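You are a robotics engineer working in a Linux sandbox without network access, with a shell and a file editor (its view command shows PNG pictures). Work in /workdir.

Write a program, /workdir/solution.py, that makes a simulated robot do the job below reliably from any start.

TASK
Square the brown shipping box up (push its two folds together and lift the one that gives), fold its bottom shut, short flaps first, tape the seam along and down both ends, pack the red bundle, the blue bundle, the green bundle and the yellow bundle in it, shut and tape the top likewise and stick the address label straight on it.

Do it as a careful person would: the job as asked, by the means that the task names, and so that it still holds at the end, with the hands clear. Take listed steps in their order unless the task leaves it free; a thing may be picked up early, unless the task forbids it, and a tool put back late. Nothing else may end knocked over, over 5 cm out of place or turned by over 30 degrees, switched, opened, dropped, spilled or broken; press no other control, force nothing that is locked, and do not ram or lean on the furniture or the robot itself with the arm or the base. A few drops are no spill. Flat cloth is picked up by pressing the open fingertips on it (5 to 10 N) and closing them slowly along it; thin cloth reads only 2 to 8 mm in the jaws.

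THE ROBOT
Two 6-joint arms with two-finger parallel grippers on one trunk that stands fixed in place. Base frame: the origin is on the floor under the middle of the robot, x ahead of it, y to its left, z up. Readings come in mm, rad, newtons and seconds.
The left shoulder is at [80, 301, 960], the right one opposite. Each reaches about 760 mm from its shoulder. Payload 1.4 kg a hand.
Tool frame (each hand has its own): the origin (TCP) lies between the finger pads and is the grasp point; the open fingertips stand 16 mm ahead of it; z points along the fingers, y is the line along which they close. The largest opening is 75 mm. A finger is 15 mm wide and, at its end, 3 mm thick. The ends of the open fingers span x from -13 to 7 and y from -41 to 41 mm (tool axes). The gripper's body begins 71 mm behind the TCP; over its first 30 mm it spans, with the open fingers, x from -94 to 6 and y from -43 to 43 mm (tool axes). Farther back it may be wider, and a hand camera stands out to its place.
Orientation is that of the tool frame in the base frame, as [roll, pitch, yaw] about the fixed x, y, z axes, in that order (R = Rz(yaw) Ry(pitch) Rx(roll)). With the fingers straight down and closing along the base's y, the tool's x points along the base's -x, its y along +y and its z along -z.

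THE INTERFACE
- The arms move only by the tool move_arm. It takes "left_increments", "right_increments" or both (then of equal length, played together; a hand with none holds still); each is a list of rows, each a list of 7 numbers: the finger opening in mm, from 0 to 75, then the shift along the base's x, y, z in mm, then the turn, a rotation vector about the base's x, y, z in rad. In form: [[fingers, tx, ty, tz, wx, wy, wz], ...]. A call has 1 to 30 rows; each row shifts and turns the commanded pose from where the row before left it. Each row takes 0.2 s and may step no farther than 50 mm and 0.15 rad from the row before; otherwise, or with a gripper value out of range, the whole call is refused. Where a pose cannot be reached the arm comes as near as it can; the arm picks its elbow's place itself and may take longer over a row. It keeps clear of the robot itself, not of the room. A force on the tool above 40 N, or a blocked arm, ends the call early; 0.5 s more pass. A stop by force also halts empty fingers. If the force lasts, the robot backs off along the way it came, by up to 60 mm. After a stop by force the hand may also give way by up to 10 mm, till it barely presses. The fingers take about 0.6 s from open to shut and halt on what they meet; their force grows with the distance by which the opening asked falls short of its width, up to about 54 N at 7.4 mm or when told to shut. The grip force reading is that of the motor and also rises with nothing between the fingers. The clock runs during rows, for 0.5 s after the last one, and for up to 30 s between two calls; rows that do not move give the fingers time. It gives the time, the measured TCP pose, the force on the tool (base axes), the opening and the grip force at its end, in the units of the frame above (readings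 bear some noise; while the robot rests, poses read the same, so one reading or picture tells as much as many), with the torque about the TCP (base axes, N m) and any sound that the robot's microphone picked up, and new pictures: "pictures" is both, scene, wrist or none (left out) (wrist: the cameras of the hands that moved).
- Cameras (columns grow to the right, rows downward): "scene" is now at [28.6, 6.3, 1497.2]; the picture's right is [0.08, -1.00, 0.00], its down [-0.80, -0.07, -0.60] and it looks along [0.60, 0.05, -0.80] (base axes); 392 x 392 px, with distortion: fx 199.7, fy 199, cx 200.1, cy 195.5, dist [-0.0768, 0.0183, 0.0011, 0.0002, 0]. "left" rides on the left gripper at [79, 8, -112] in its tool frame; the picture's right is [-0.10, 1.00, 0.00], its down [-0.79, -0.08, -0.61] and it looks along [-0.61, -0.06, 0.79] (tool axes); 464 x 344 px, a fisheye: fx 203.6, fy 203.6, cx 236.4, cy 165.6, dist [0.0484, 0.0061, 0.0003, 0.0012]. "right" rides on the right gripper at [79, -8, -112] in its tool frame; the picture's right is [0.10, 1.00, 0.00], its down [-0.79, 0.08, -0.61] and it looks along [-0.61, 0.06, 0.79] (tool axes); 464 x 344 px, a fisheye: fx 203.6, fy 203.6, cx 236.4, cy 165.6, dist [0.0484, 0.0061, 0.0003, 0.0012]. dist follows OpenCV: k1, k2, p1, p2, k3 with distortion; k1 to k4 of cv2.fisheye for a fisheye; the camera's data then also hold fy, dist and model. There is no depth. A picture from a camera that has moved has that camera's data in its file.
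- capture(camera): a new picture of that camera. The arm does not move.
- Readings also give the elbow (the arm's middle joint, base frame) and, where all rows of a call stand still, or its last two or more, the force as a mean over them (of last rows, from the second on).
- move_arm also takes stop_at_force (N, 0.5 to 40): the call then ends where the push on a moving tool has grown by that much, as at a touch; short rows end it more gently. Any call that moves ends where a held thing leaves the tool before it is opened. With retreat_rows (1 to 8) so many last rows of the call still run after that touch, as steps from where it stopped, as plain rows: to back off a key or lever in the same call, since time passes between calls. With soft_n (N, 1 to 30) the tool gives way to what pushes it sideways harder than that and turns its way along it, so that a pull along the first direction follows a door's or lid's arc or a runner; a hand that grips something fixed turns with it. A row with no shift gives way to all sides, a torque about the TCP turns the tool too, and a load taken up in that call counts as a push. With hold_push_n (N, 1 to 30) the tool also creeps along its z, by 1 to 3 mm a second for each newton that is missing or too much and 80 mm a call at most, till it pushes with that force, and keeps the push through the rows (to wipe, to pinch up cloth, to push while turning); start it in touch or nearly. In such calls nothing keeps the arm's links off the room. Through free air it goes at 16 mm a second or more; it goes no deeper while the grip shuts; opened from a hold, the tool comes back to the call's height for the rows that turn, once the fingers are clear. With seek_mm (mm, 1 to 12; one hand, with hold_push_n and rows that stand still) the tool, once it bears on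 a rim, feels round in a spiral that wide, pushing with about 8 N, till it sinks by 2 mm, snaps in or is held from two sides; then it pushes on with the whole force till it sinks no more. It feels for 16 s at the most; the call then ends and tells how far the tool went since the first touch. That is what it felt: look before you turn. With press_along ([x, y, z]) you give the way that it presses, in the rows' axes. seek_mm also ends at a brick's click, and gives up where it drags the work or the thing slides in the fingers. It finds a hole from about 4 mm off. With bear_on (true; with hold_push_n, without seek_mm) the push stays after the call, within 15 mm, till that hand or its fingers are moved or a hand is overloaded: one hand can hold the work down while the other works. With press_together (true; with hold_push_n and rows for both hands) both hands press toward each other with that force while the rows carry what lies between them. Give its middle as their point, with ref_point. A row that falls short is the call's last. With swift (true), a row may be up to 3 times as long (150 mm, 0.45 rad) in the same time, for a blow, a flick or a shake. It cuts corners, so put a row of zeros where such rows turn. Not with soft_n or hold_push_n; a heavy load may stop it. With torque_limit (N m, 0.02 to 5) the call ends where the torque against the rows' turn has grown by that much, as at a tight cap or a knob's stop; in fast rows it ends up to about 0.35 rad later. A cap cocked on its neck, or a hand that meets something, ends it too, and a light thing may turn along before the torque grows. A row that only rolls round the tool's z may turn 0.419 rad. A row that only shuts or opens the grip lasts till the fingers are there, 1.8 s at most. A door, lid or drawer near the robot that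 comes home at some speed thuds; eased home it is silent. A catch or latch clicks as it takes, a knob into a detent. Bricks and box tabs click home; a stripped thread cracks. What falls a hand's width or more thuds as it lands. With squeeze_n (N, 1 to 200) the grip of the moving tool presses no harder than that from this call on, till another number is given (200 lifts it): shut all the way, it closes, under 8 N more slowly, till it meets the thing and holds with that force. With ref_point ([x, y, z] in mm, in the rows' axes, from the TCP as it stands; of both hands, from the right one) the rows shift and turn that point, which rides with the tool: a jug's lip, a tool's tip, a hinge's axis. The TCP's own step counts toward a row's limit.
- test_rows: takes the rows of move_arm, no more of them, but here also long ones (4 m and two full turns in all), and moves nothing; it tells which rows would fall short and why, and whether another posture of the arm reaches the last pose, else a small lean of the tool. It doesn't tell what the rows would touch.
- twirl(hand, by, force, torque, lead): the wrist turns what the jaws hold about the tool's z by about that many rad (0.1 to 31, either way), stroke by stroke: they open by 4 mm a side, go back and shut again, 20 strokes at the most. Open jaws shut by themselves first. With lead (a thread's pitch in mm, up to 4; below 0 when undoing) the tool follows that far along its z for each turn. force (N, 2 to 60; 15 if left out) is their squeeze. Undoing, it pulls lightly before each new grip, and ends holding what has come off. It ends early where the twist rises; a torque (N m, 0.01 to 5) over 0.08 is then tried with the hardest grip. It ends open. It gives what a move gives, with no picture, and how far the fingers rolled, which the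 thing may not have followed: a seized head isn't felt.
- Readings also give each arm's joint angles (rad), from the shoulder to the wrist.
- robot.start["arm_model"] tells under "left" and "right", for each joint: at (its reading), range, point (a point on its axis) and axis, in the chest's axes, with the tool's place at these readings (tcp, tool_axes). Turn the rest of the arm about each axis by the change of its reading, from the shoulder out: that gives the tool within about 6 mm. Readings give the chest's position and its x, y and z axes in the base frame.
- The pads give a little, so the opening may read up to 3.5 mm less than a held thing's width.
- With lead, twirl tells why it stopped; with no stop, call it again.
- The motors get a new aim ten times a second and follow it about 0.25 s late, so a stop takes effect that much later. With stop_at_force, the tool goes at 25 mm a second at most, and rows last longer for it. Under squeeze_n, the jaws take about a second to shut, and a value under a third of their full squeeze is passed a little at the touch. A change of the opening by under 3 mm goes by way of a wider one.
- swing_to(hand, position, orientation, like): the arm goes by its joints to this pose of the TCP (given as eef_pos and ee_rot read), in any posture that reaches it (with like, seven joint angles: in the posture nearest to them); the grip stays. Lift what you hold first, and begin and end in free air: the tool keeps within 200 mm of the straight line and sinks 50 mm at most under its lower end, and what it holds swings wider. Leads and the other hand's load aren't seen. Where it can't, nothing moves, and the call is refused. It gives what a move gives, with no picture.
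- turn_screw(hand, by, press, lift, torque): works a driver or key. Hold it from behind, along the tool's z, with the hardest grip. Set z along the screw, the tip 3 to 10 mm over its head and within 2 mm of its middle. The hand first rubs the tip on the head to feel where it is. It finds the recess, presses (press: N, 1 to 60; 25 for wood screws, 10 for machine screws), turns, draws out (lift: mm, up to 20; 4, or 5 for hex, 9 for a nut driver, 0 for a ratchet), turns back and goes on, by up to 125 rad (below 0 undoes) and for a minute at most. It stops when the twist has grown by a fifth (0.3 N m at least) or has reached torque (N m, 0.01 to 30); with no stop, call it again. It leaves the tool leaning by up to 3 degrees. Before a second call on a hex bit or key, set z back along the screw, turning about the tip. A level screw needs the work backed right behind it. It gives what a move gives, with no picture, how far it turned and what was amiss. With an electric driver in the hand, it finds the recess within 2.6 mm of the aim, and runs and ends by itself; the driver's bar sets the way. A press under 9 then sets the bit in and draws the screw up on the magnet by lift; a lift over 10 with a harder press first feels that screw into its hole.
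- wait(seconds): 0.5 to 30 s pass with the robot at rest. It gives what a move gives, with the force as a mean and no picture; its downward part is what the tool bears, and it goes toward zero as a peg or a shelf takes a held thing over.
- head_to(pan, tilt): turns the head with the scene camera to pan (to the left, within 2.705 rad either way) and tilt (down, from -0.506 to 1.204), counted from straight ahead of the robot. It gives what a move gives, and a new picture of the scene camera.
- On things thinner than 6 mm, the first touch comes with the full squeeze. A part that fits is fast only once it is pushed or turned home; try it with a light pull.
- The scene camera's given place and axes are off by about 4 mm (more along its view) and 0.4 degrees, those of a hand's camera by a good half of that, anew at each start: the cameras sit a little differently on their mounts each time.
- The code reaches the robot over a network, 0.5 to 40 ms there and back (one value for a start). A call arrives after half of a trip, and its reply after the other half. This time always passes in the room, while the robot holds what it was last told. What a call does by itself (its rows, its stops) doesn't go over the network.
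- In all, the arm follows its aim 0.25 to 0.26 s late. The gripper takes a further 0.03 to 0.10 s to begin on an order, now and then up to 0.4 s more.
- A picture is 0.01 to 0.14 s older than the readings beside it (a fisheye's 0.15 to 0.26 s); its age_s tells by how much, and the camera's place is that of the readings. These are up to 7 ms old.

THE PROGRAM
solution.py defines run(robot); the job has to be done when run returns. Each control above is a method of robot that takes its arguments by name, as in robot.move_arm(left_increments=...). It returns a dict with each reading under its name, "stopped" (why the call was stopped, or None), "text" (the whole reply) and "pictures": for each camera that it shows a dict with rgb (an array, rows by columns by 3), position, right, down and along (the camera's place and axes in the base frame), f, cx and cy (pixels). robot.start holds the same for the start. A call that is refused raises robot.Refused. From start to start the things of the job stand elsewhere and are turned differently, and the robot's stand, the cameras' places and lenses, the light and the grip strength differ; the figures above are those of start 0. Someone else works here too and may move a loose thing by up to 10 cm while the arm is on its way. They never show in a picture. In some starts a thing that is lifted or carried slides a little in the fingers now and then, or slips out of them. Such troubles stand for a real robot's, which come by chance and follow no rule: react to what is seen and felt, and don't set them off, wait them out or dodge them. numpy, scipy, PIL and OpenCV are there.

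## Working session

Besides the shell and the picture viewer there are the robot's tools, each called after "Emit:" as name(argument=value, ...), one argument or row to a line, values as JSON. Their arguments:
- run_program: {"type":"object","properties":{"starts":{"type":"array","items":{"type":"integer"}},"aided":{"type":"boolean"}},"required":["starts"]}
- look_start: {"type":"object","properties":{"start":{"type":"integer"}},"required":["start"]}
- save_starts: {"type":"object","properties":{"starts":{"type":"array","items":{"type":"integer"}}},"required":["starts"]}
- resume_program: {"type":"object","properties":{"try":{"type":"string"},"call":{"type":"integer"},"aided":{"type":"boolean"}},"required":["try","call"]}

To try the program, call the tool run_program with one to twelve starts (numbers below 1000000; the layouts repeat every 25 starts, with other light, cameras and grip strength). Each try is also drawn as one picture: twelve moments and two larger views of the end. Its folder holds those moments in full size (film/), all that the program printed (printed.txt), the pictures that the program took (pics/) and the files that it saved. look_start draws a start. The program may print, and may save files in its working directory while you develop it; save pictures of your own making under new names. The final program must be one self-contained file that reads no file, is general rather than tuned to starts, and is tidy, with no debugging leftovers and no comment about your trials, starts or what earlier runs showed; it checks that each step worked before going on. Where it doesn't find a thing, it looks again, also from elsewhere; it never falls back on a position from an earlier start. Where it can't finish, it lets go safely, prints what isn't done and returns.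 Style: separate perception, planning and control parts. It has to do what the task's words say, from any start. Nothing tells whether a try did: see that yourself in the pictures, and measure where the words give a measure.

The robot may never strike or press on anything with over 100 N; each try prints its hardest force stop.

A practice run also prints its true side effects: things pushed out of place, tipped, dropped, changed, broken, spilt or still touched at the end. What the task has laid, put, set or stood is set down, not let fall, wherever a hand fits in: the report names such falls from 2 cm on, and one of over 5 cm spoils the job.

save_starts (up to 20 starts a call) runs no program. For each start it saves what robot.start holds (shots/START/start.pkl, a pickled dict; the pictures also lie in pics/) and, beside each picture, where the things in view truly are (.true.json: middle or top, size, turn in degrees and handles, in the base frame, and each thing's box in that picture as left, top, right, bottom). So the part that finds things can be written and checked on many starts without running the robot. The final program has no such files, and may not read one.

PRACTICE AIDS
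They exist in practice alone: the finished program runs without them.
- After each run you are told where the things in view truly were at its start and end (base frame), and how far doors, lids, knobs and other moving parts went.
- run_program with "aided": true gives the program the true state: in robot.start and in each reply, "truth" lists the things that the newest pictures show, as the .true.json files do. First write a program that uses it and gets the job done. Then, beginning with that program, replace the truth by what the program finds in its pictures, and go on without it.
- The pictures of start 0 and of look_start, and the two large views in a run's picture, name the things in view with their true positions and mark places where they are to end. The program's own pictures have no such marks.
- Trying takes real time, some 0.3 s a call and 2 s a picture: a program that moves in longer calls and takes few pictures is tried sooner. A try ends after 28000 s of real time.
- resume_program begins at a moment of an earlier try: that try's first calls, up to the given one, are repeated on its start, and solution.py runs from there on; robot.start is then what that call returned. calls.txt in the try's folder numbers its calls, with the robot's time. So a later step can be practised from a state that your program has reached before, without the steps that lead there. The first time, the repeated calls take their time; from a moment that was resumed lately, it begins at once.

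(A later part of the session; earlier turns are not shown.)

View /workdir/tmp/a.png

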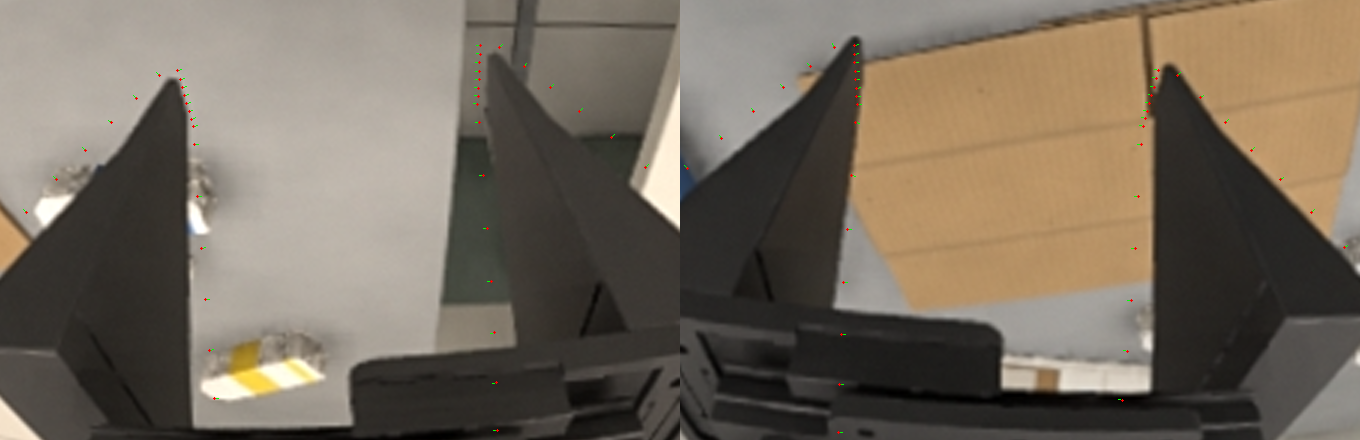

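```bash
cd /workdir && ls && wc -l src/*.py
```

```text
dev.py
dry.py
exp
jerr.py
mk.py
old
out.sh
pics
runs
shots
show.py
solution.py
src
start0
tmp
zoom.py
  181 src/a_geom.py
  148 src/b_things.py
  122 src/c0_view.py
  138 src/c1_match.py
   96 src/c2_calib.py
  137 src/d_planning.py
  203 src/f_control.py
 1025 total
```

```bash
cd /workdir && cat src/a_geom.py src/b_things.py
```

```text
"""Square up a shipping box, shut and tape its bottom, pack four bundles, shut and tape its top, label it."""
import math
from functools import cached_property, lru_cache
from itertools import product

import cv2
import numpy as np
from scipy.optimize import least_squares
from scipy.spatial.distance import cdist
from scipy.spatial.transform import Rotation

# ============================================================================
# Geometry
# ============================================================================
EX, EY, EZ = np.eye(3)
rad = math.radians
deg = math.degrees


def vec(*a):
    return np.array(a, float)


def unit(v):
    v = np.asarray(v, float)
    return v / np.linalg.norm(v)


def rot(v):
    return cv2.Rodrigues(np.array(v, float))[0]


def rotvec(R):
    return Rotation.from_matrix(R).as_rotvec()


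def rx(a):
    return rot(EX * rad(a))


def ry(a):
    return rot(EY * rad(a))


def rz(a):
    return rot(EZ * rad(a))


def bearing(v):
    """Which way a vector points over the floor, in degrees."""
    return deg(math.atan2(v[1], v[0]))


def pose(p=(0, 0, 0), R=None):
    T = np.eye(4)
    T[:3, 3] = p
    if R is not None:
        T[:3, :3] = R
    return T


def inv(T):
    return pose(-T[:3, :3].T @ T[:3, 3], T[:3, :3].T)


def apply(T, p):
    """Points of the frame T (or of each of several frames) in the outer frame."""
    origin = T[:3, 3] if T.ndim == 2 else T[:, None, :3, 3]
    return np.asarray(p, float) @ np.swapaxes(T[..., :3, :3], -1, -2) + origin


def nudged(T, x, y, yaw):
    """T, slid over the table and turned on the spot."""
    return pose(T[:3, 3] + (x, y, 0), rz(yaw) @ T[:3, :3])


def shifted(T, d):
    return pose(T[:3, 3] + d, T[:3, :3])


def placed(point, R, local):
    """The pose with axes R that puts its own point `local` at `point`."""
    return pose(np.asarray(point, float) - R @ np.asarray(local, float), R)


def aim(z, x):
    """Tool axes with the fingers along z and the camera side toward x."""
    z = unit(z)
    y = unit(np.cross(z, x))
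    return np.column_stack([np.cross(y, z), y, z])


def blend(A, B, s):
    w = rotvec(B[:3, :3] @ A[:3, :3].T)
    return pose(A[:3, 3] + s * (B[:3, 3] - A[:3, 3]), rot(w * s) @ A[:3, :3])


def between(A, B, count):
    return [blend(A, B, s) for s in np.linspace(0, 1, count)]


def gap(A, B):
    """Distance (mm) and angle (rad) between two poses."""
    return (float(np.linalg.norm(A[:3, 3] - B[:3, 3])),
            float(np.linalg.norm(rotvec(B[:3, :3] @ A[:3, :3].T))))


def wrap(a, period=360.0):
    return (a + period / 2) % period - period / 2


def lattice(xs, ys, zs):
    return np.stack(np.meshgrid(xs, ys, zs, indexing="ij"), -1).reshape(-1, 3).astype(float)


class Chain:
    """Kinematics of one arm, from the robot's own description. Takes single values or stacks of them."""
    USED = [0, 1, 3, 4, 5, 6]

    def __init__(self, model, chest):
        at, points, axes = (np.array(model[k])[self.USED] for k in ("at", "point", "axis"))
        self.lo, self.hi = np.array(model["range"])[self.USED].T
        self.lo[2] = 0.34  # the robot won't stretch its elbow any farther
        self.sense = np.sign(axes[0, 2])
        self.base = vec(*points[0, :2], points[1, 2]) + chest
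        self.shoulder = np.linalg.norm(points[1, :2] - points[0, :2])
        self.upper, self.fore = np.linalg.norm(points[2:4] - points[1:3], axis=1)
        self.crank = at[1] + at[2] - math.acos((points[3, 2] - points[2, 2]) / self.fore)
        wrist = points[4] + axes[4] * (axes[4] @ (points[3] - points[4]))
        self.knuckle = np.linalg.norm(wrist - points[3])
        self.tcp = np.array(model["tool_axes"]) @ (model["tcp"] - wrist) * (1, 0, 1)

    def forward(self, q):
        """Tool pose, and a point on and the direction of each joint axis."""
        q = np.moveaxis(np.asarray(q, float), -1, 0)[..., None]
        out = np.cos(q[0]) * EX + self.sense * np.sin(q[0]) * EY
        side = np.cos(q[0]) * EY - self.sense * np.sin(q[0]) * EX

        def leaning(angle):
            return np.sin(angle) * out + np.cos(angle) * EZ

        pitch = q[1] + q[2] + q[3]
        ahead, under = leaning(pitch), leaning(pitch + np.pi / 2)
        z = np.sin(q[4]) * ahead + self.sense * np.cos(q[4]) * side
        across = np.sin(q[4]) * side - self.sense * np.cos(q[4]) * ahead
        c, s = np.cos(q[5]), self.sense * np.sin(q[5])
        R = np.stack([c * under + s * across, c * across - s * under, z], -1)
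        links = [0 * out, self.shoulder * out, self.upper * leaning(q[1]),
                 self.fore * leaning(q[1] + q[2] - self.crank), self.knuckle * ahead, 0 * out]
        points = self.base + np.cumsum(np.stack(links, -2), -2)
        T = np.zeros(R.shape[:-2] + (4, 4))
        T[..., :3, :3], T[..., :3, 3], T[..., 3, 3] = R, points[..., 5, :] + R @ self.tcp, 1
        axes = [self.sense * EZ + 0 * out, side, side, side, self.sense * under, self.sense * z]
        return T, points, np.stack(axes, -2)

    def inverse(self, T):
        """Joint angles, elbow up, for a tool pose. They lie out of range if it can't be reached."""
        x, z = T[..., :3, 0], T[..., :3, 2]
        wrist = T[..., :3, 3] - T[..., :3, :3] @ self.tcp - self.base
        turn = np.arctan2(wrist[..., 1], wrist[..., 0])

        def in_plane(v):
            c, s = np.cos(turn), np.sin(turn)
            return v[..., 2] + 1j * (c * v[..., 0] + s * v[..., 1]), c * v[..., 1] - s * v[..., 0]

        (z_in, z_side), (x_in, x_side) = in_plane(z), in_plane(x)
        pitch = np.angle(-z_in) + np.pi
        span = in_plane(wrist)[0] - 1j * self.shoulder - self.knuckle * np.exp(1j * pitch)
        c = (np.abs(span) ** 2 - self.upper ** 2 - self.fore ** 2) / (2 * self.upper * self.fore)
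        bend = np.arccos(np.clip(c, -1, 1)) - np.sqrt(2 * np.maximum(c - 1, 0))
        lean = np.angle(span / (self.upper + self.fore * np.exp(1j * bend)))
        swivel = np.arccos(np.clip(self.sense * z_side, -1, 1))
        roll = np.arctan2(self.sense * x_side, np.sin(swivel) * (x_in * np.exp(-1j * pitch)).imag)
        elbow = bend + self.crank
        return np.stack([self.sense * turn, lean, elbow, pitch - lean - elbow, swivel, roll], -1)

    def slack(self, q):
        """How far (rad) the joints stay inside their ranges."""
        return np.minimum(q - self.lo, self.hi - q).min(-1)


# ============================================================================
# Shapes of the things (mm)
# ============================================================================
TABLE = 740.0
BUNDLES = ("red", "blue", "green", "yellow")
DOWN = aim(-EZ, -EX)                # tool axes with the fingers straight down
TIP = vec(0, 0, 16)                 # between the fingertips, in the tool frame
NAIL = vec(6, 0, 16)                # the fingertips' edge on the camera side
ROLLER = vec(235, -30, 0)           # in the tape gun's frame: origin in the handle, x toward the head


class Block:
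    """A cuboid part of a thing."""
    UNIT = lattice((-1, 1), (-1, 1), (-1, 1))

    def __init__(self, place, size, colour=None):
        self.place = pose(place) if len(place) == 3 else place
        self.half, self.colour = np.asarray(size, float) / 2, colour

    def at(self, frame):
        return type(self)(frame @ self.place, 2 * self.half, self.colour)

    def corners(self):
        return apply(self.place, self.UNIT * self.half)

    def filling(self, spacing=18):
        points = apply(self.place, lattice(*(np.linspace(-h, h, 2 + int(2 * h / spacing)) for h in self.half)))
        return np.vstack([self.corners(), points[self.distance(points) < 0.1]])

    def excess(self, local):
        return np.abs(local) - self.half

    def distance(self, points):
        d = self.excess(apply(inv(self.place), points))
        return np.sqrt((np.maximum(d, 0) ** 2).sum(-1)) + np.minimum(d.max(-1), 0)


class Drum(Block):
    """A round part, with its axis along z."""
    UNIT = np.array([(math.cos(a), math.sin(a), z) for a in np.arange(20) * np.pi / 10 for z in (-1, 1)])

    def excess(self, local):
        return np.stack([np.hypot(local[..., 0], local[..., 1]), np.abs(local[..., 2])], -1) - self.half[1:]


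def bundle_parts(colour):
    return [Block((0, 0, 0), (135, 45, 34)),
            Block((-9, 0, 17), (117, 43, 0), "white"), Drum((45, 0, 17), (44, 44, 0), "white"),
            Block((0, 0, 0), (38, 45, 34), colour), Block((-57, 0, 17), (7, 40, 0), colour)]


LABEL = Block((0, 0, 0), (114, 76, 0), "white")
LEAFLET = Block(pose(R=ry(29)) @ pose((0, 0, 151.5)), (0, 420, 303))
PARTS = {
    "table": [Block((360, 0, -25), (720, 1300, 50))],
    "leaflet": [LEAFLET],
    "feeder": [Block((27, 0, -38), (118, 120, 74), "dark")],
    "label": [LABEL],
    "gun": [Block((135, -20, -27), (230, 25, 4)), Block((225, -15, 0), (25, 40, 54)), Drum(ROLLER, (24, 24, 54)),
            Drum((129, 27, 0), (110, 110, 48), "orange"), Drum((129, 27, 25), (76, 76, 2), "blue"),
            Block((0, 0, 0), (122, 22, 32), "blue")],
    **{colour: bundle_parts(colour) for colour in BUNDLES},
}
BODY = [Block((40, 0, 760), (250, 870, 200)), Drum((-45, 0, 1200), (70, 70, 700))]


class Carton:
    """The box. Its frame lies amid the walls: x along the seam, z toward the end that is worked on."""
    LENGTH, WIDTH, HEIGHT, FLAP, CARD = 248.0, 178.0, 102.0, 86.0, 4.0
    OPEN, AJAR, SHUT = (0, 0, 0, 0), (88, 88, 53, 53), (90, 90, 90, 90)   # flaps at +x, -x, +y, -y
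    HINGES = [pose(R=rz(turn)) @ pose((out, 0, up))
              for turn, out, up in ((0, 122, 47), (180, 122, 47), (90, 87, 51), (-90, 87, 51))]
    LYING = ry(-90) @ rz(-90)       # on a long wall, with the z end toward the robot
    FLAT = 2.0                      # the angle between the walls at a fold, before squaring

    def __init__(self, foot, stance=np.eye(3), shear=90.0, upper=OPEN, lower=OPEN):
        self.foot, self.stance, self.shear, self.upper, self.lower = foot, stance, shear, upper, lower
        panels = [p.at(pose(R=stance)) for p in self.panels()]
        height = -min(p.corners()[:, 2].min() for p in panels)
        self.parts = [p.at(pose(EZ * height)) for p in panels]
        self.frame = foot @ pose(EZ * height, stance)
        self.yaw = bearing(foot[:3, 0])

    def changed(self, **changes):
        fields = {k: getattr(self, k) for k in ("foot", "stance", "shear", "upper", "lower")}
        return Carton(**{**fields, **changes})

    def panels(self):
        lean = rz(self.shear - 90)
        for k, hinge in enumerate(self.HINGES):
            out = hinge[:3, 0]
            inside = pose(120 * out, lean @ hinge[:3, :3]) if k < 2 else pose(lean @ out * 85, hinge[:3, :3])
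            wall, span = inside @ pose(EX * self.CARD / 2), (174 if k < 2 else 244)
            yield Block(wall, (self.CARD, span, 2 * hinge[2, 3]), "brown")
            for end, angle in ((np.eye(3), self.upper[k]), (rx(180), self.lower[k])):
                flap = wall @ pose(R=end) @ pose(EZ * hinge[2, 3], ry(-angle)) @ pose(EZ * self.FLAP / 2)
                yield Block(flap, (self.CARD, span - 8, self.FLAP), "brown")

    def flap(self, k, angle):
        """The frame of upper flap k when folded in by angle: z from its hinge to its rim, x outward."""
        return self.frame @ self.HINGES[k] @ pose(R=ry(-angle))

    @property
    def lid(self):
        """The middle of the shut upper face."""
        return self.frame @ pose(EZ * (self.HEIGHT + self.CARD) / 2)


class Scene:
    """Where the things were last seen or put."""

    def __init__(self):
        self.places = {"table": pose((180, 0, TABLE))}
        self.box = None

    def blocks(self, *without):
        found = [p.at(T) for name, T in self.places.items() if name not in without for p in PARTS[name]]
        if self.box is not None and "box" not in without:
            found += [p.at(self.box.foot) for p in self.box.parts]
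        return found


@lru_cache(64)
def hand_outline(width):
    """Points on the fingers, the gripper's body and the camera, in the tool frame."""
    parts = []
    for s in np.linspace(0, 1, 8):
        across = vec(width / 2, width / 2 + 3 + 27 * s)
        parts.append(lattice(np.linspace(-13 - 77 * s, 6, 2 + int(6 * s)), np.r_[across, -across], [16 - 71 * s]))
    parts.append(lattice(np.linspace(-94, 6, 7), np.linspace(-45, 45, 6), [-71, -101]))
    turn = np.linspace(0, 2 * np.pi, 10, endpoint=False)
    parts += [np.c_[34 * np.cos(turn) - 44, 34 * np.sin(turn), np.full(10, z)] for z in (-118, -135)]
    parts.append(lattice([73, 97], [-14, 0, 14], [-103, -127]))
    parts.append(lattice(np.arange(10, 70, 12), [-5, 5], [-118]))
    return np.vstack(parts)


LIMB_RADII = np.r_[np.full(6, 45.0), np.full(6, 38.0), 42, 42, 36]


def limb_outline(points, axes, sense):
    """Middles of balls that fill the upper arm (the first six), the forearm and the wrist."""
    s = np.linspace(0, 1, 6, endpoint=False)[:, None]
    shoulder, elbow, knuckle, wrist = (points[..., k:k + 1, :] for k in (1, 2, 3, 4))
    motor = wrist - 45 * sense * axes[..., 4:5, :]
    return np.concatenate([shoulder + s * (elbow - shoulder), elbow + s * (knuckle - elbow), knuckle, wrist, motor], -2)
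```

```bash
cd /workdir && cat src/c0_view.py src/c1_match.py src/c2_calib.py
```

```text
# ============================================================================
# Perception: pictures and colours
# ============================================================================
COLOURS = {"brown": (33, 0.03, 0.27), "orange": (30, 0.25, 0.5), "red": (3, 0.05, 0.55), "yellow": (53, 0.05, 0.45),
           "green": (122, 0.03, 0.3), "blue": (-143, 0.03, 0.4)}    # hue; saturation from none to all of it


def ramp(value, none, full):
    return np.clip((value - none) / (full - none), 0, 1)


def lookup(image, pixels):
    return cv2.remap(image, pixels.astype(np.float32), None, cv2.INTER_LINEAR)


def chroma(rgb):
    """Hue and saturation, as a complex number."""
    r, g, b = np.moveaxis(rgb, -1, 0)
    return (2 * r - g - b + 1.732j * (g - b)) / (r + g + b + 12)


def likeness(rgb, colour, level=1.0):
    """How much (0 to 1) each pixel shows of a colour. Level is the brightness of the surroundings."""
    tint = chroma(rgb)
    if colour in COLOURS:
        hue, none, full = COLOURS[colour]
        tint = tint * np.exp(-1j * rad(hue))
        share = ramp(tint.real, none, full) * ramp(np.abs(tint.imag) - 0.15 * tint.real, 0.08, 0.03)
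    else:
        limits = (1.05, 1.4) if colour == "white" else (0.95, 0.65)
        share = ramp(rgb.mean(-1) / level, *limits) * ramp(np.abs(tint), 0.3, 0.15)
    return share.astype(np.float32)


class View:
    """One picture with its lens and its camera's pose."""

    def __init__(self, picture, camera="scene"):
        self.camera, self.q = camera, None
        self.rgb = np.asarray(picture["rgb"], np.uint8)
        U, _, Vt = np.linalg.svd(np.column_stack([picture[k] for k in ("right", "down", "along")]))
        self.pose = self.nominal = pose(picture["position"], U @ Vt)
        self.focal = vec(picture["f"], picture.get("fy", picture["f"]))
        self.centre = vec(picture["cx"], picture["cy"])
        self.fisheye = picture.get("model") == "fisheye"
        self.dist = np.r_[picture.get("dist", []), np.zeros(5)][:5]
        self.clear = np.zeros(self.rgb.shape[:2], np.uint8)     # where the robot doesn't hide the room
        cv2.circle(self.clear, tuple(self.centre.astype(int)), 228 if self.fisheye else 1000, 1, -1)

    def _bend(self, xy):
        k1, k2, p1, p2, k3 = self.dist
        x, y = xy[..., 0], xy[..., 1]
        r2 = np.minimum(x * x + y * y, 4.0)
        g = 1 + r2 * (k1 + r2 * (k2 + r2 * k3))
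        return np.stack([x * g + 2 * p1 * x * y + p2 * (r2 + 2 * x * x),
                         y * g + p1 * (r2 + 2 * y * y) + 2 * p2 * x * y], -1)

    def _fish(self, a):
        k, a2 = self.dist, a * a
        return a * (1 + a2 * (k[0] + a2 * (k[1] + a2 * (k[2] + a2 * k[3]))))

    def project(self, points, camera=None):
        c = apply(inv(self.pose if camera is None else camera), points)
        if self.fisheye:
            r = np.maximum(np.hypot(c[..., 0], c[..., 1]), 1e-9)
            xy = c[..., :2] * (self._fish(np.arctan2(r, c[..., 2])) / r)[..., None]
        else:
            xy = self._bend(c[..., :2] / np.maximum(c[..., 2:], 1.0))
        return xy * self.focal + self.centre

    def sample(self, points, image=None):
        """The picture's values at a grid of points in space."""
        return lookup(self.rgb if image is None else image, self.project(points))

    def hide(self, middles, radii, margin=9.0):
        """Blank out what balls in space cover."""
        local = apply(inv(self.pose), middles)
        far = np.linalg.norm(local, axis=1)
        seen = (far > radii + 50) & (local[:, 2] > 0.3 * far)
        sizes = (radii + margin) * self.focal[0] / (far if self.fisheye else np.maximum(local[:, 2], 1) * 0.85)
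        for pixel, size in zip(self.project(middles[seen]).round().astype(int), sizes[seen]):
            cv2.circle(self.clear, tuple(pixel), int(size), 0, -1)
        self.clear = cv2.morphologyEx(self.clear, cv2.MORPH_OPEN, np.ones((7, 7)))

    @cached_property
    def balanced(self):
        """The picture without its colour cast."""
        rgb = self.rgb.astype(np.float32)
        pixels = rgb[(rgb.max(-1) < 245) & (rgb.min(-1) > 55)][::7]
        tint = chroma(pixels)
        grey = np.abs(tint) <= np.percentile(np.abs(tint), 30)
        for _ in range(4):
            grey = np.abs(tint - tint[grey].mean()) <= max(0.06, np.percentile(np.abs(tint - tint[grey].mean()), 10))
        cast = pixels[grey].mean(0) * np.float32([0.98, 1.0, 1.025])
        return rgb * (cast.mean() / cast)


class Patch:
    """A view redrawn on the x-y plane of a frame."""

    def __init__(self, view, frame, half_size, pitch, hidden_by=()):
        self.frame, self.pitch = frame, pitch
        self.corner, self.eye = -np.array(half_size, float), apply(inv(frame), view.pose[:3, 3])
        x, y = np.meshgrid(*(np.arange(-h, h, pitch) for h in half_size))
        pixels = view.project(apply(frame, np.dstack([x, y, 0 * x])))
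        self.rgb, self.clear = lookup(view.balanced, pixels), lookup(view.clear, pixels)
        for block in hidden_by:
            self.paint(self.clear, block.corners(), 0)
        self.level = np.median(self.rgb[self.clear > 0].mean(-1)) + 1 if self.clear.any() else 1.0

    def paint(self, canvas, corners, value):
        """Draw the outline of a convex body as the camera sees it."""
        rays = apply(inv(self.frame), corners) - self.eye
        stretch = self.eye[2] / np.maximum(-rays[:, 2:], 0.05 * np.linalg.norm(rays, axis=1, keepdims=True))
        pixels = (self.eye[:2] + rays[:, :2] * stretch - self.corner) / self.pitch
        cv2.fillConvexPoly(canvas, cv2.convexHull(np.round(pixels * 16).astype(np.int32)), value, shift=4)

    def evidence(self, colour):
        """From -1 (not this colour) to 1; 0 where the view is hidden."""
        return (2 * likeness(self.rgb, colour, self.level) - 1) * self.clear


# ============================================================================
# Perception: finding things by their coloured outlines
# ============================================================================
def climb(merit, start, steps, rounds=5):
    """Pattern search for the values with the highest merit."""
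    best = np.array(start, float)
    top = merit(best)
    moves = np.diag(np.array(steps, float))
    moves = [*moves, *(a + s * b for i, a in enumerate(moves) for b in moves[:i] for s in (1, -1))]
    for scale in 0.5 ** np.arange(rounds):
        for _ in range(12):
            before = top
            for move, sign in product(moves, (1, -1)):
                trial = best + sign * scale * move
                value = merit(trial)
                if value > top:
                    best, top = trial, value
            if top == before:
                break
    return best


class Overlay:
    """Lays coloured parts over a patch and tells how well they fit."""

    def __init__(self, patch, parts):
        self.patch = patch
        self.colours = sorted({p.colour for p in parts if p.colour})
        self.evidence = [patch.evidence(c) for c in self.colours]

    def masks(self, parts, place):
        canvas = np.zeros_like(self.patch.clear)
        for part in parts:
            if part.colour:
                self.patch.paint(canvas, apply(place, part.corners()), 1 + self.colours.index(part.colour))
        return [canvas == 1 + k for k in range(len(self.colours))]

    def merit(self, parts, place):
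        return sum(e[m].sum() for e, m in zip(self.evidence, self.masks(parts, place)))

    def judge(self, parts, place):
        """The share of the thing that is in view, and how well (up to 1) it matches there."""
        masks, clear = self.masks(parts, place), self.patch.clear > 0
        whole = np.any(masks, axis=0)
        size = 2 * int(0.07 * math.sqrt(whole.sum())) + 3
        around = (cv2.dilate(whole.astype(np.uint8), np.ones((size, size))) > 0) & ~whole
        inside = sum((e[m] > 0).sum() for e, m in zip(self.evidence, masks))
        spilt = sum((e[around] > 0).sum() for e, c in zip(self.evidence, self.colours) if c != "dark")
        return (whole & clear).sum() / max(whole.sum(), 1), inside / max((whole & clear).sum() + spilt, 1)


class Sighting:
    """A thing fitted into a view, starting from a guess. Shape gives its parts for any further unknowns."""

    def __init__(self, view, shape, guess, hidden_by=(), unknowns=(), steps=()):
        parts = shape(*unknowns)
        corners = np.vstack([p.corners() for p in parts if p.colour])
        middle, radius = (corners.max(0) + corners.min(0)) / 2, np.linalg.norm(np.ptp(corners, axis=0)) / 2
        half = 1.25 * radius + 40
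        overlay = Overlay(Patch(view, guess @ pose(middle), (half, half), half / 110, hidden_by), parts)

        def guessed(v):
            return shape(*v[3:]), guess @ pose(middle + (v[0], v[1], 0), rz(v[2])) @ pose(-middle)

        best = climb(lambda v: overlay.merit(*guessed(v)), (0, 0, 0, *unknowns), (8, 8, deg(8 / radius), *steps))
        parts, self.place = guessed(best)
        self.unknowns = best[3:]
        self.seen, self.match = overlay.judge(parts, self.place)


def likely_places(view, parts, guess, half_size, turns, hidden_by=(), count=3):
    """The places, within half_size of a guess, at which the parts best cover their colours."""
    frame = pose(guess[:3, 3])
    overlay = Overlay(Patch(view, frame, half_size, 4.0, hidden_by), parts)
    found = []
    for turn in turns:
        place = nudged(guess, 0, 0, turn)
        masks = overlay.masks(parts, place)
        x, y, w, h = cv2.boundingRect(np.any(masks, axis=0).astype(np.uint8))
        merit = sum(cv2.matchTemplate(e, m[y:y + h, x:x + w].astype(np.float32), cv2.TM_CCORR) / max(m.sum(), 1)
                    for e, m in zip(overlay.evidence, masks))
        _, top, _, (u, v) = cv2.minMaxLoc(merit)
        found.append((top, nudged(place, 4.0 * (u - x), 4.0 * (v - y), 0)))
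    return [place for _, place in sorted(found, key=lambda f: -f[0])[:count]]


def along(segments, count):
    """Points spread over segments, and the segments' directions there."""
    segments = np.asarray(segments, float)
    s = np.linspace(0.04, 0.96, count)[:, None]
    points = segments[:, :1] * (1 - s) + segments[:, 1:] * s
    return points.reshape(-1, 3), np.repeat([unit(b - a) for a, b in segments], count, axis=0)


def edge_pixels(view, points, directions, camera=None):
    """Where edge points show, and the picture's direction toward the edge's left (seen from above or the front)."""
    pixels = view.project(points, camera)
    tangent = view.project(points + directions, camera) - pixels
    return pixels, tangent[..., ::-1] * (1, -1) / (np.linalg.norm(tangent, axis=-1, keepdims=True) + 1e-9)


def contrast(view, points, directions, blur):
    """By what share the picture is brighter on the left of each edge point than on its right."""
    shade = cv2.GaussianBlur(np.log(view.balanced.mean(-1) + 20), (0, 0), blur)
    pixels, left = edge_pixels(view, points, directions)
    a, b = pixels + 1.3 * blur * left, pixels - 1.3 * blur * left
    return (lookup(shade, a) - lookup(shade, b)) * lookup(view.clear, a) * lookup(view.clear, b)


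LEAFLET_EDGES = along([LEAFLET.corners()[list(ends)] for ends in ((2, 0), (0, 1), (1, 3), (3, 2))], 16)


def find_leaflet(view):
    """The foot of the instruction card that leans behind the box."""
    points, directions = LEAFLET_EDGES
    feet = lattice(np.arange(540, 920, 5), np.arange(-300, 350, 5), [TABLE])
    turns = range(-20, 21, 2)
    merit = np.array([np.clip(contrast(view, points @ rz(t).T + feet[:, None], directions @ rz(t).T, 1.0), -0.15, 0.15)
                      .mean(1) for t in turns])
    turn, foot = np.unravel_index(merit.argmax(), merit.shape)
    return pose(feet[foot], rz(turns[turn]))


def find_table(view):
    """The middle of the table's front edge: the farthest long line across, and between its two side edges."""
    def strength(segments, places):
        points, directions = along(segments, 50)
        rows = np.array([apply(T, points) for T in places]), np.array([directions @ T[:3, :3].T for T in places])
        return np.minimum(np.abs(contrast(view, *rows, 0.7)), 0.1).mean(1) / 0.1

    places = [pose((x, 0, TABLE), rz(turn)) for x in range(160, 420, 3) for turn in np.arange(-14, 14.1, 0.5)]
    front = strength([((0, -520, 0), (0, 520, 0))], places)
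    farthest = max(T[0, 3] for T, s in zip(places, front) if s > 0.75 * front.max())
    edge = max(zip(places, front), key=lambda f: f[1] * (f[0][0, 3] > farthest - 7))[0]
    places = [edge @ pose(EY * y) for y in range(-220, 221, 4)]
    return places[strength([((20, y, 0), (700, y, 0)) for y in (-650, 650)], places).argmax()]


# ============================================================================
# Perception: calibrating arms and cameras on the flat box and the instruction card
# ============================================================================
def flat_box_rims(from_outside):
    """The flat box's outline, anticlockwise: its lower edges if seen from outside, else its upper ones."""
    (a, za), (b, zb), left, right = ((135, 6), (137, 0), 0, 6) if from_outside else ((137, 14), (135, 8), 8, 14)
    return along([((a, -195, za), (a, -45, za)), ((b, 45, zb), (b, 195, zb)), ((128, 205, left), (-128, 205, left)),
                  ((-b, 195, zb), (-b, 45, zb)), ((-a, -45, za), (-a, -195, za)),
                  ((-128, -205, right), (128, -205, right))], 12)


class Calibration:
    """Fits the errors of joints, arm bases and camera mounts, so that known edges fall where the views show them."""
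    ARM = np.r_[np.radians([0.4, 0.4, 0.6, 2.5, 1.2, 3.0]), [10.0] * 3]     # likely sizes of the unknowns
    MOUNT = np.r_[[2.0] * 3, np.radians([0.25] * 3)]
    HEAD = np.r_[4.0, 4.0, 6.0, np.radians([0.4] * 3)]
    WOBBLE = np.r_[[0.8] * 3, np.radians([0.2] * 3)]
    THINGS = vec(30, 30, 10, 30, 30, 10, 0.5)
    RIMS = flat_box_rims(False), flat_box_rims(True)
    SLOTS = along([((55 * s, 35, 13), (130 * s, 35, 13)) for s in (1, -1)], 10)
    KINDS = np.repeat(["rim", "slot", "card"], [len(RIMS[0][0]), len(SLOTS[0]), len(LEAFLET_EDGES[0])])

    def __init__(self, arms, views, box_foot, leaflet):
        self.arms, self.views, self.first = arms, views, (box_foot, leaflet)
        sizes = [self.THINGS, self.HEAD] + [np.r_[self.ARM, self.MOUNT]] * 2 + [self.WOBBLE] * len(views)
        slots = np.split(np.arange(sum(map(len, sizes))), np.cumsum([len(s) for s in sizes]))
        self.slots = dict(zip(("things", "scene", "left", "right"), slots))
        self.used = [np.r_[slots[0], self.slots[v.camera], slots[4 + k]] for k, v in enumerate(views)]
        self.sizes = np.concatenate(sizes)
        self.values = np.zeros(len(self.sizes))
        for span in (26, 18, 12, 8, 6, 4, 3, 2.5, 2.5):
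            self.improve([self.measure(v, self.values[u], span) for v, u in zip(views, self.used)], span)

    def things(self, v):
        return nudged(self.first[0], *v[:3]), nudged(self.first[1], *v[3:6]) @ pose(R=ry(v[6]))

    @staticmethod
    def error(v):
        return pose(v[:3], rot(v[3:6]))

    def camera(self, view, v):
        if view.camera == "scene":
            return view.nominal @ self.error(v[7:])
        arm = self.arms[view.camera]
        tool = pose(v[13:16]) @ arm.chain.forward(view.q + v[7:13])[0]
        return tool @ view.nominal @ self.error(v[16:22] + v[22:28])

    def edges(self, view, v, eye):
        box, leaflet = self.things(v)
        (upper, way), (lower, _) = self.RIMS
        outside = ((apply(inv(box), eye) - upper) * np.cross(way, EZ)).sum(1, keepdims=True) > 0
        sets = ((box, (np.where(outside, lower, upper), way)), (box, self.SLOTS), (leaflet, LEAFLET_EDGES))
        return edge_pixels(view, np.vstack([apply(T, p) for T, (p, _) in sets]),
                           np.vstack([d @ T[:3, :3].T for T, (_, d) in sets]), self.camera(view, v))

    def measure(self, view, v, span):
        """Look across each edge for where it really shows."""
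        pixels, left = self.edges(view, v, view.pose[:3, 3])
        lag = int(4 * max(1, span / 5))
        offsets = np.arange(-4 * span - lag, 4 * span + lag + 1) / 4
        across = pixels[:, None] + left[:, None] * offsets[:, None]
        rgb = lookup(cv2.GaussianBlur(view.balanced, (0, 0), 0.2 * lag), across)
        brown, shade = np.minimum((chroma(rgb) * np.exp(-1j * rad(33))).real, 0.36), np.log(rgb.mean(-1) + 20)
        a, b, c = np.s_[:, 2 * lag:], np.s_[:, lag:-lag], np.s_[:, :-2 * lag]
        kinds = self.KINDS[:, None]
        response = np.select([kinds == "rim", kinds == "slot"],
                             [brown[a] - brown[c], shade[a] + shade[c] - 2 * shade[b]], shade[a] - shade[c])
        peak = response.argmax(1)
        clear = lookup(view.clear, across[:, ::2]).all(1) & ((self.KINDS != "card") | (span < 10))
        found = clear & (response.max(1) > 0.04) & (peak > 0) & (peak < response.shape[1] - 1)
        return pixels + left * offsets[lag + peak][:, None], left, found, clear

    def improve(self, measured, span):
        """Gauss-Newton steps with robust weights."""
        noise = max(0.4, span / 8)
        terms = []
        for view, used, (seen, left, found, _) in zip(self.views, self.used, measured):
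            trials = self.values[used] + np.vstack([0 * used, np.diag(self.sizes[used]) * 1e-3])
            misses = np.array([((self.edges(view, v, view.pose[:3, 3])[0] - seen) * left).sum(1)[found] for v in trials])
            terms.append((used, misses[0], (misses[1:] - misses[0]).T * 1e3))
        step = np.zeros(len(self.values))
        for tolerance in noise * vec(8, 4, 2, 1.5, 1.5):
            normal, slope = np.eye(len(step)), self.values / self.sizes
            for used, miss, change in terms:
                weighted = change.T / (noise ** 2 * (1 + ((miss + change @ step[used]) / tolerance) ** 2))
                normal[np.ix_(used, used)] += weighted @ change
                slope[used] += weighted @ miss
            step = -np.linalg.solve(normal, slope)
        self.values += step * self.sizes
        self.agreement = [(np.abs(miss + change @ step[used]) < 1).sum() / max(m[3].sum(), 20)
                          for (used, miss, change), m in zip(terms, measured)]

    def result(self, name):
        return self.values[self.slots[name]]
```

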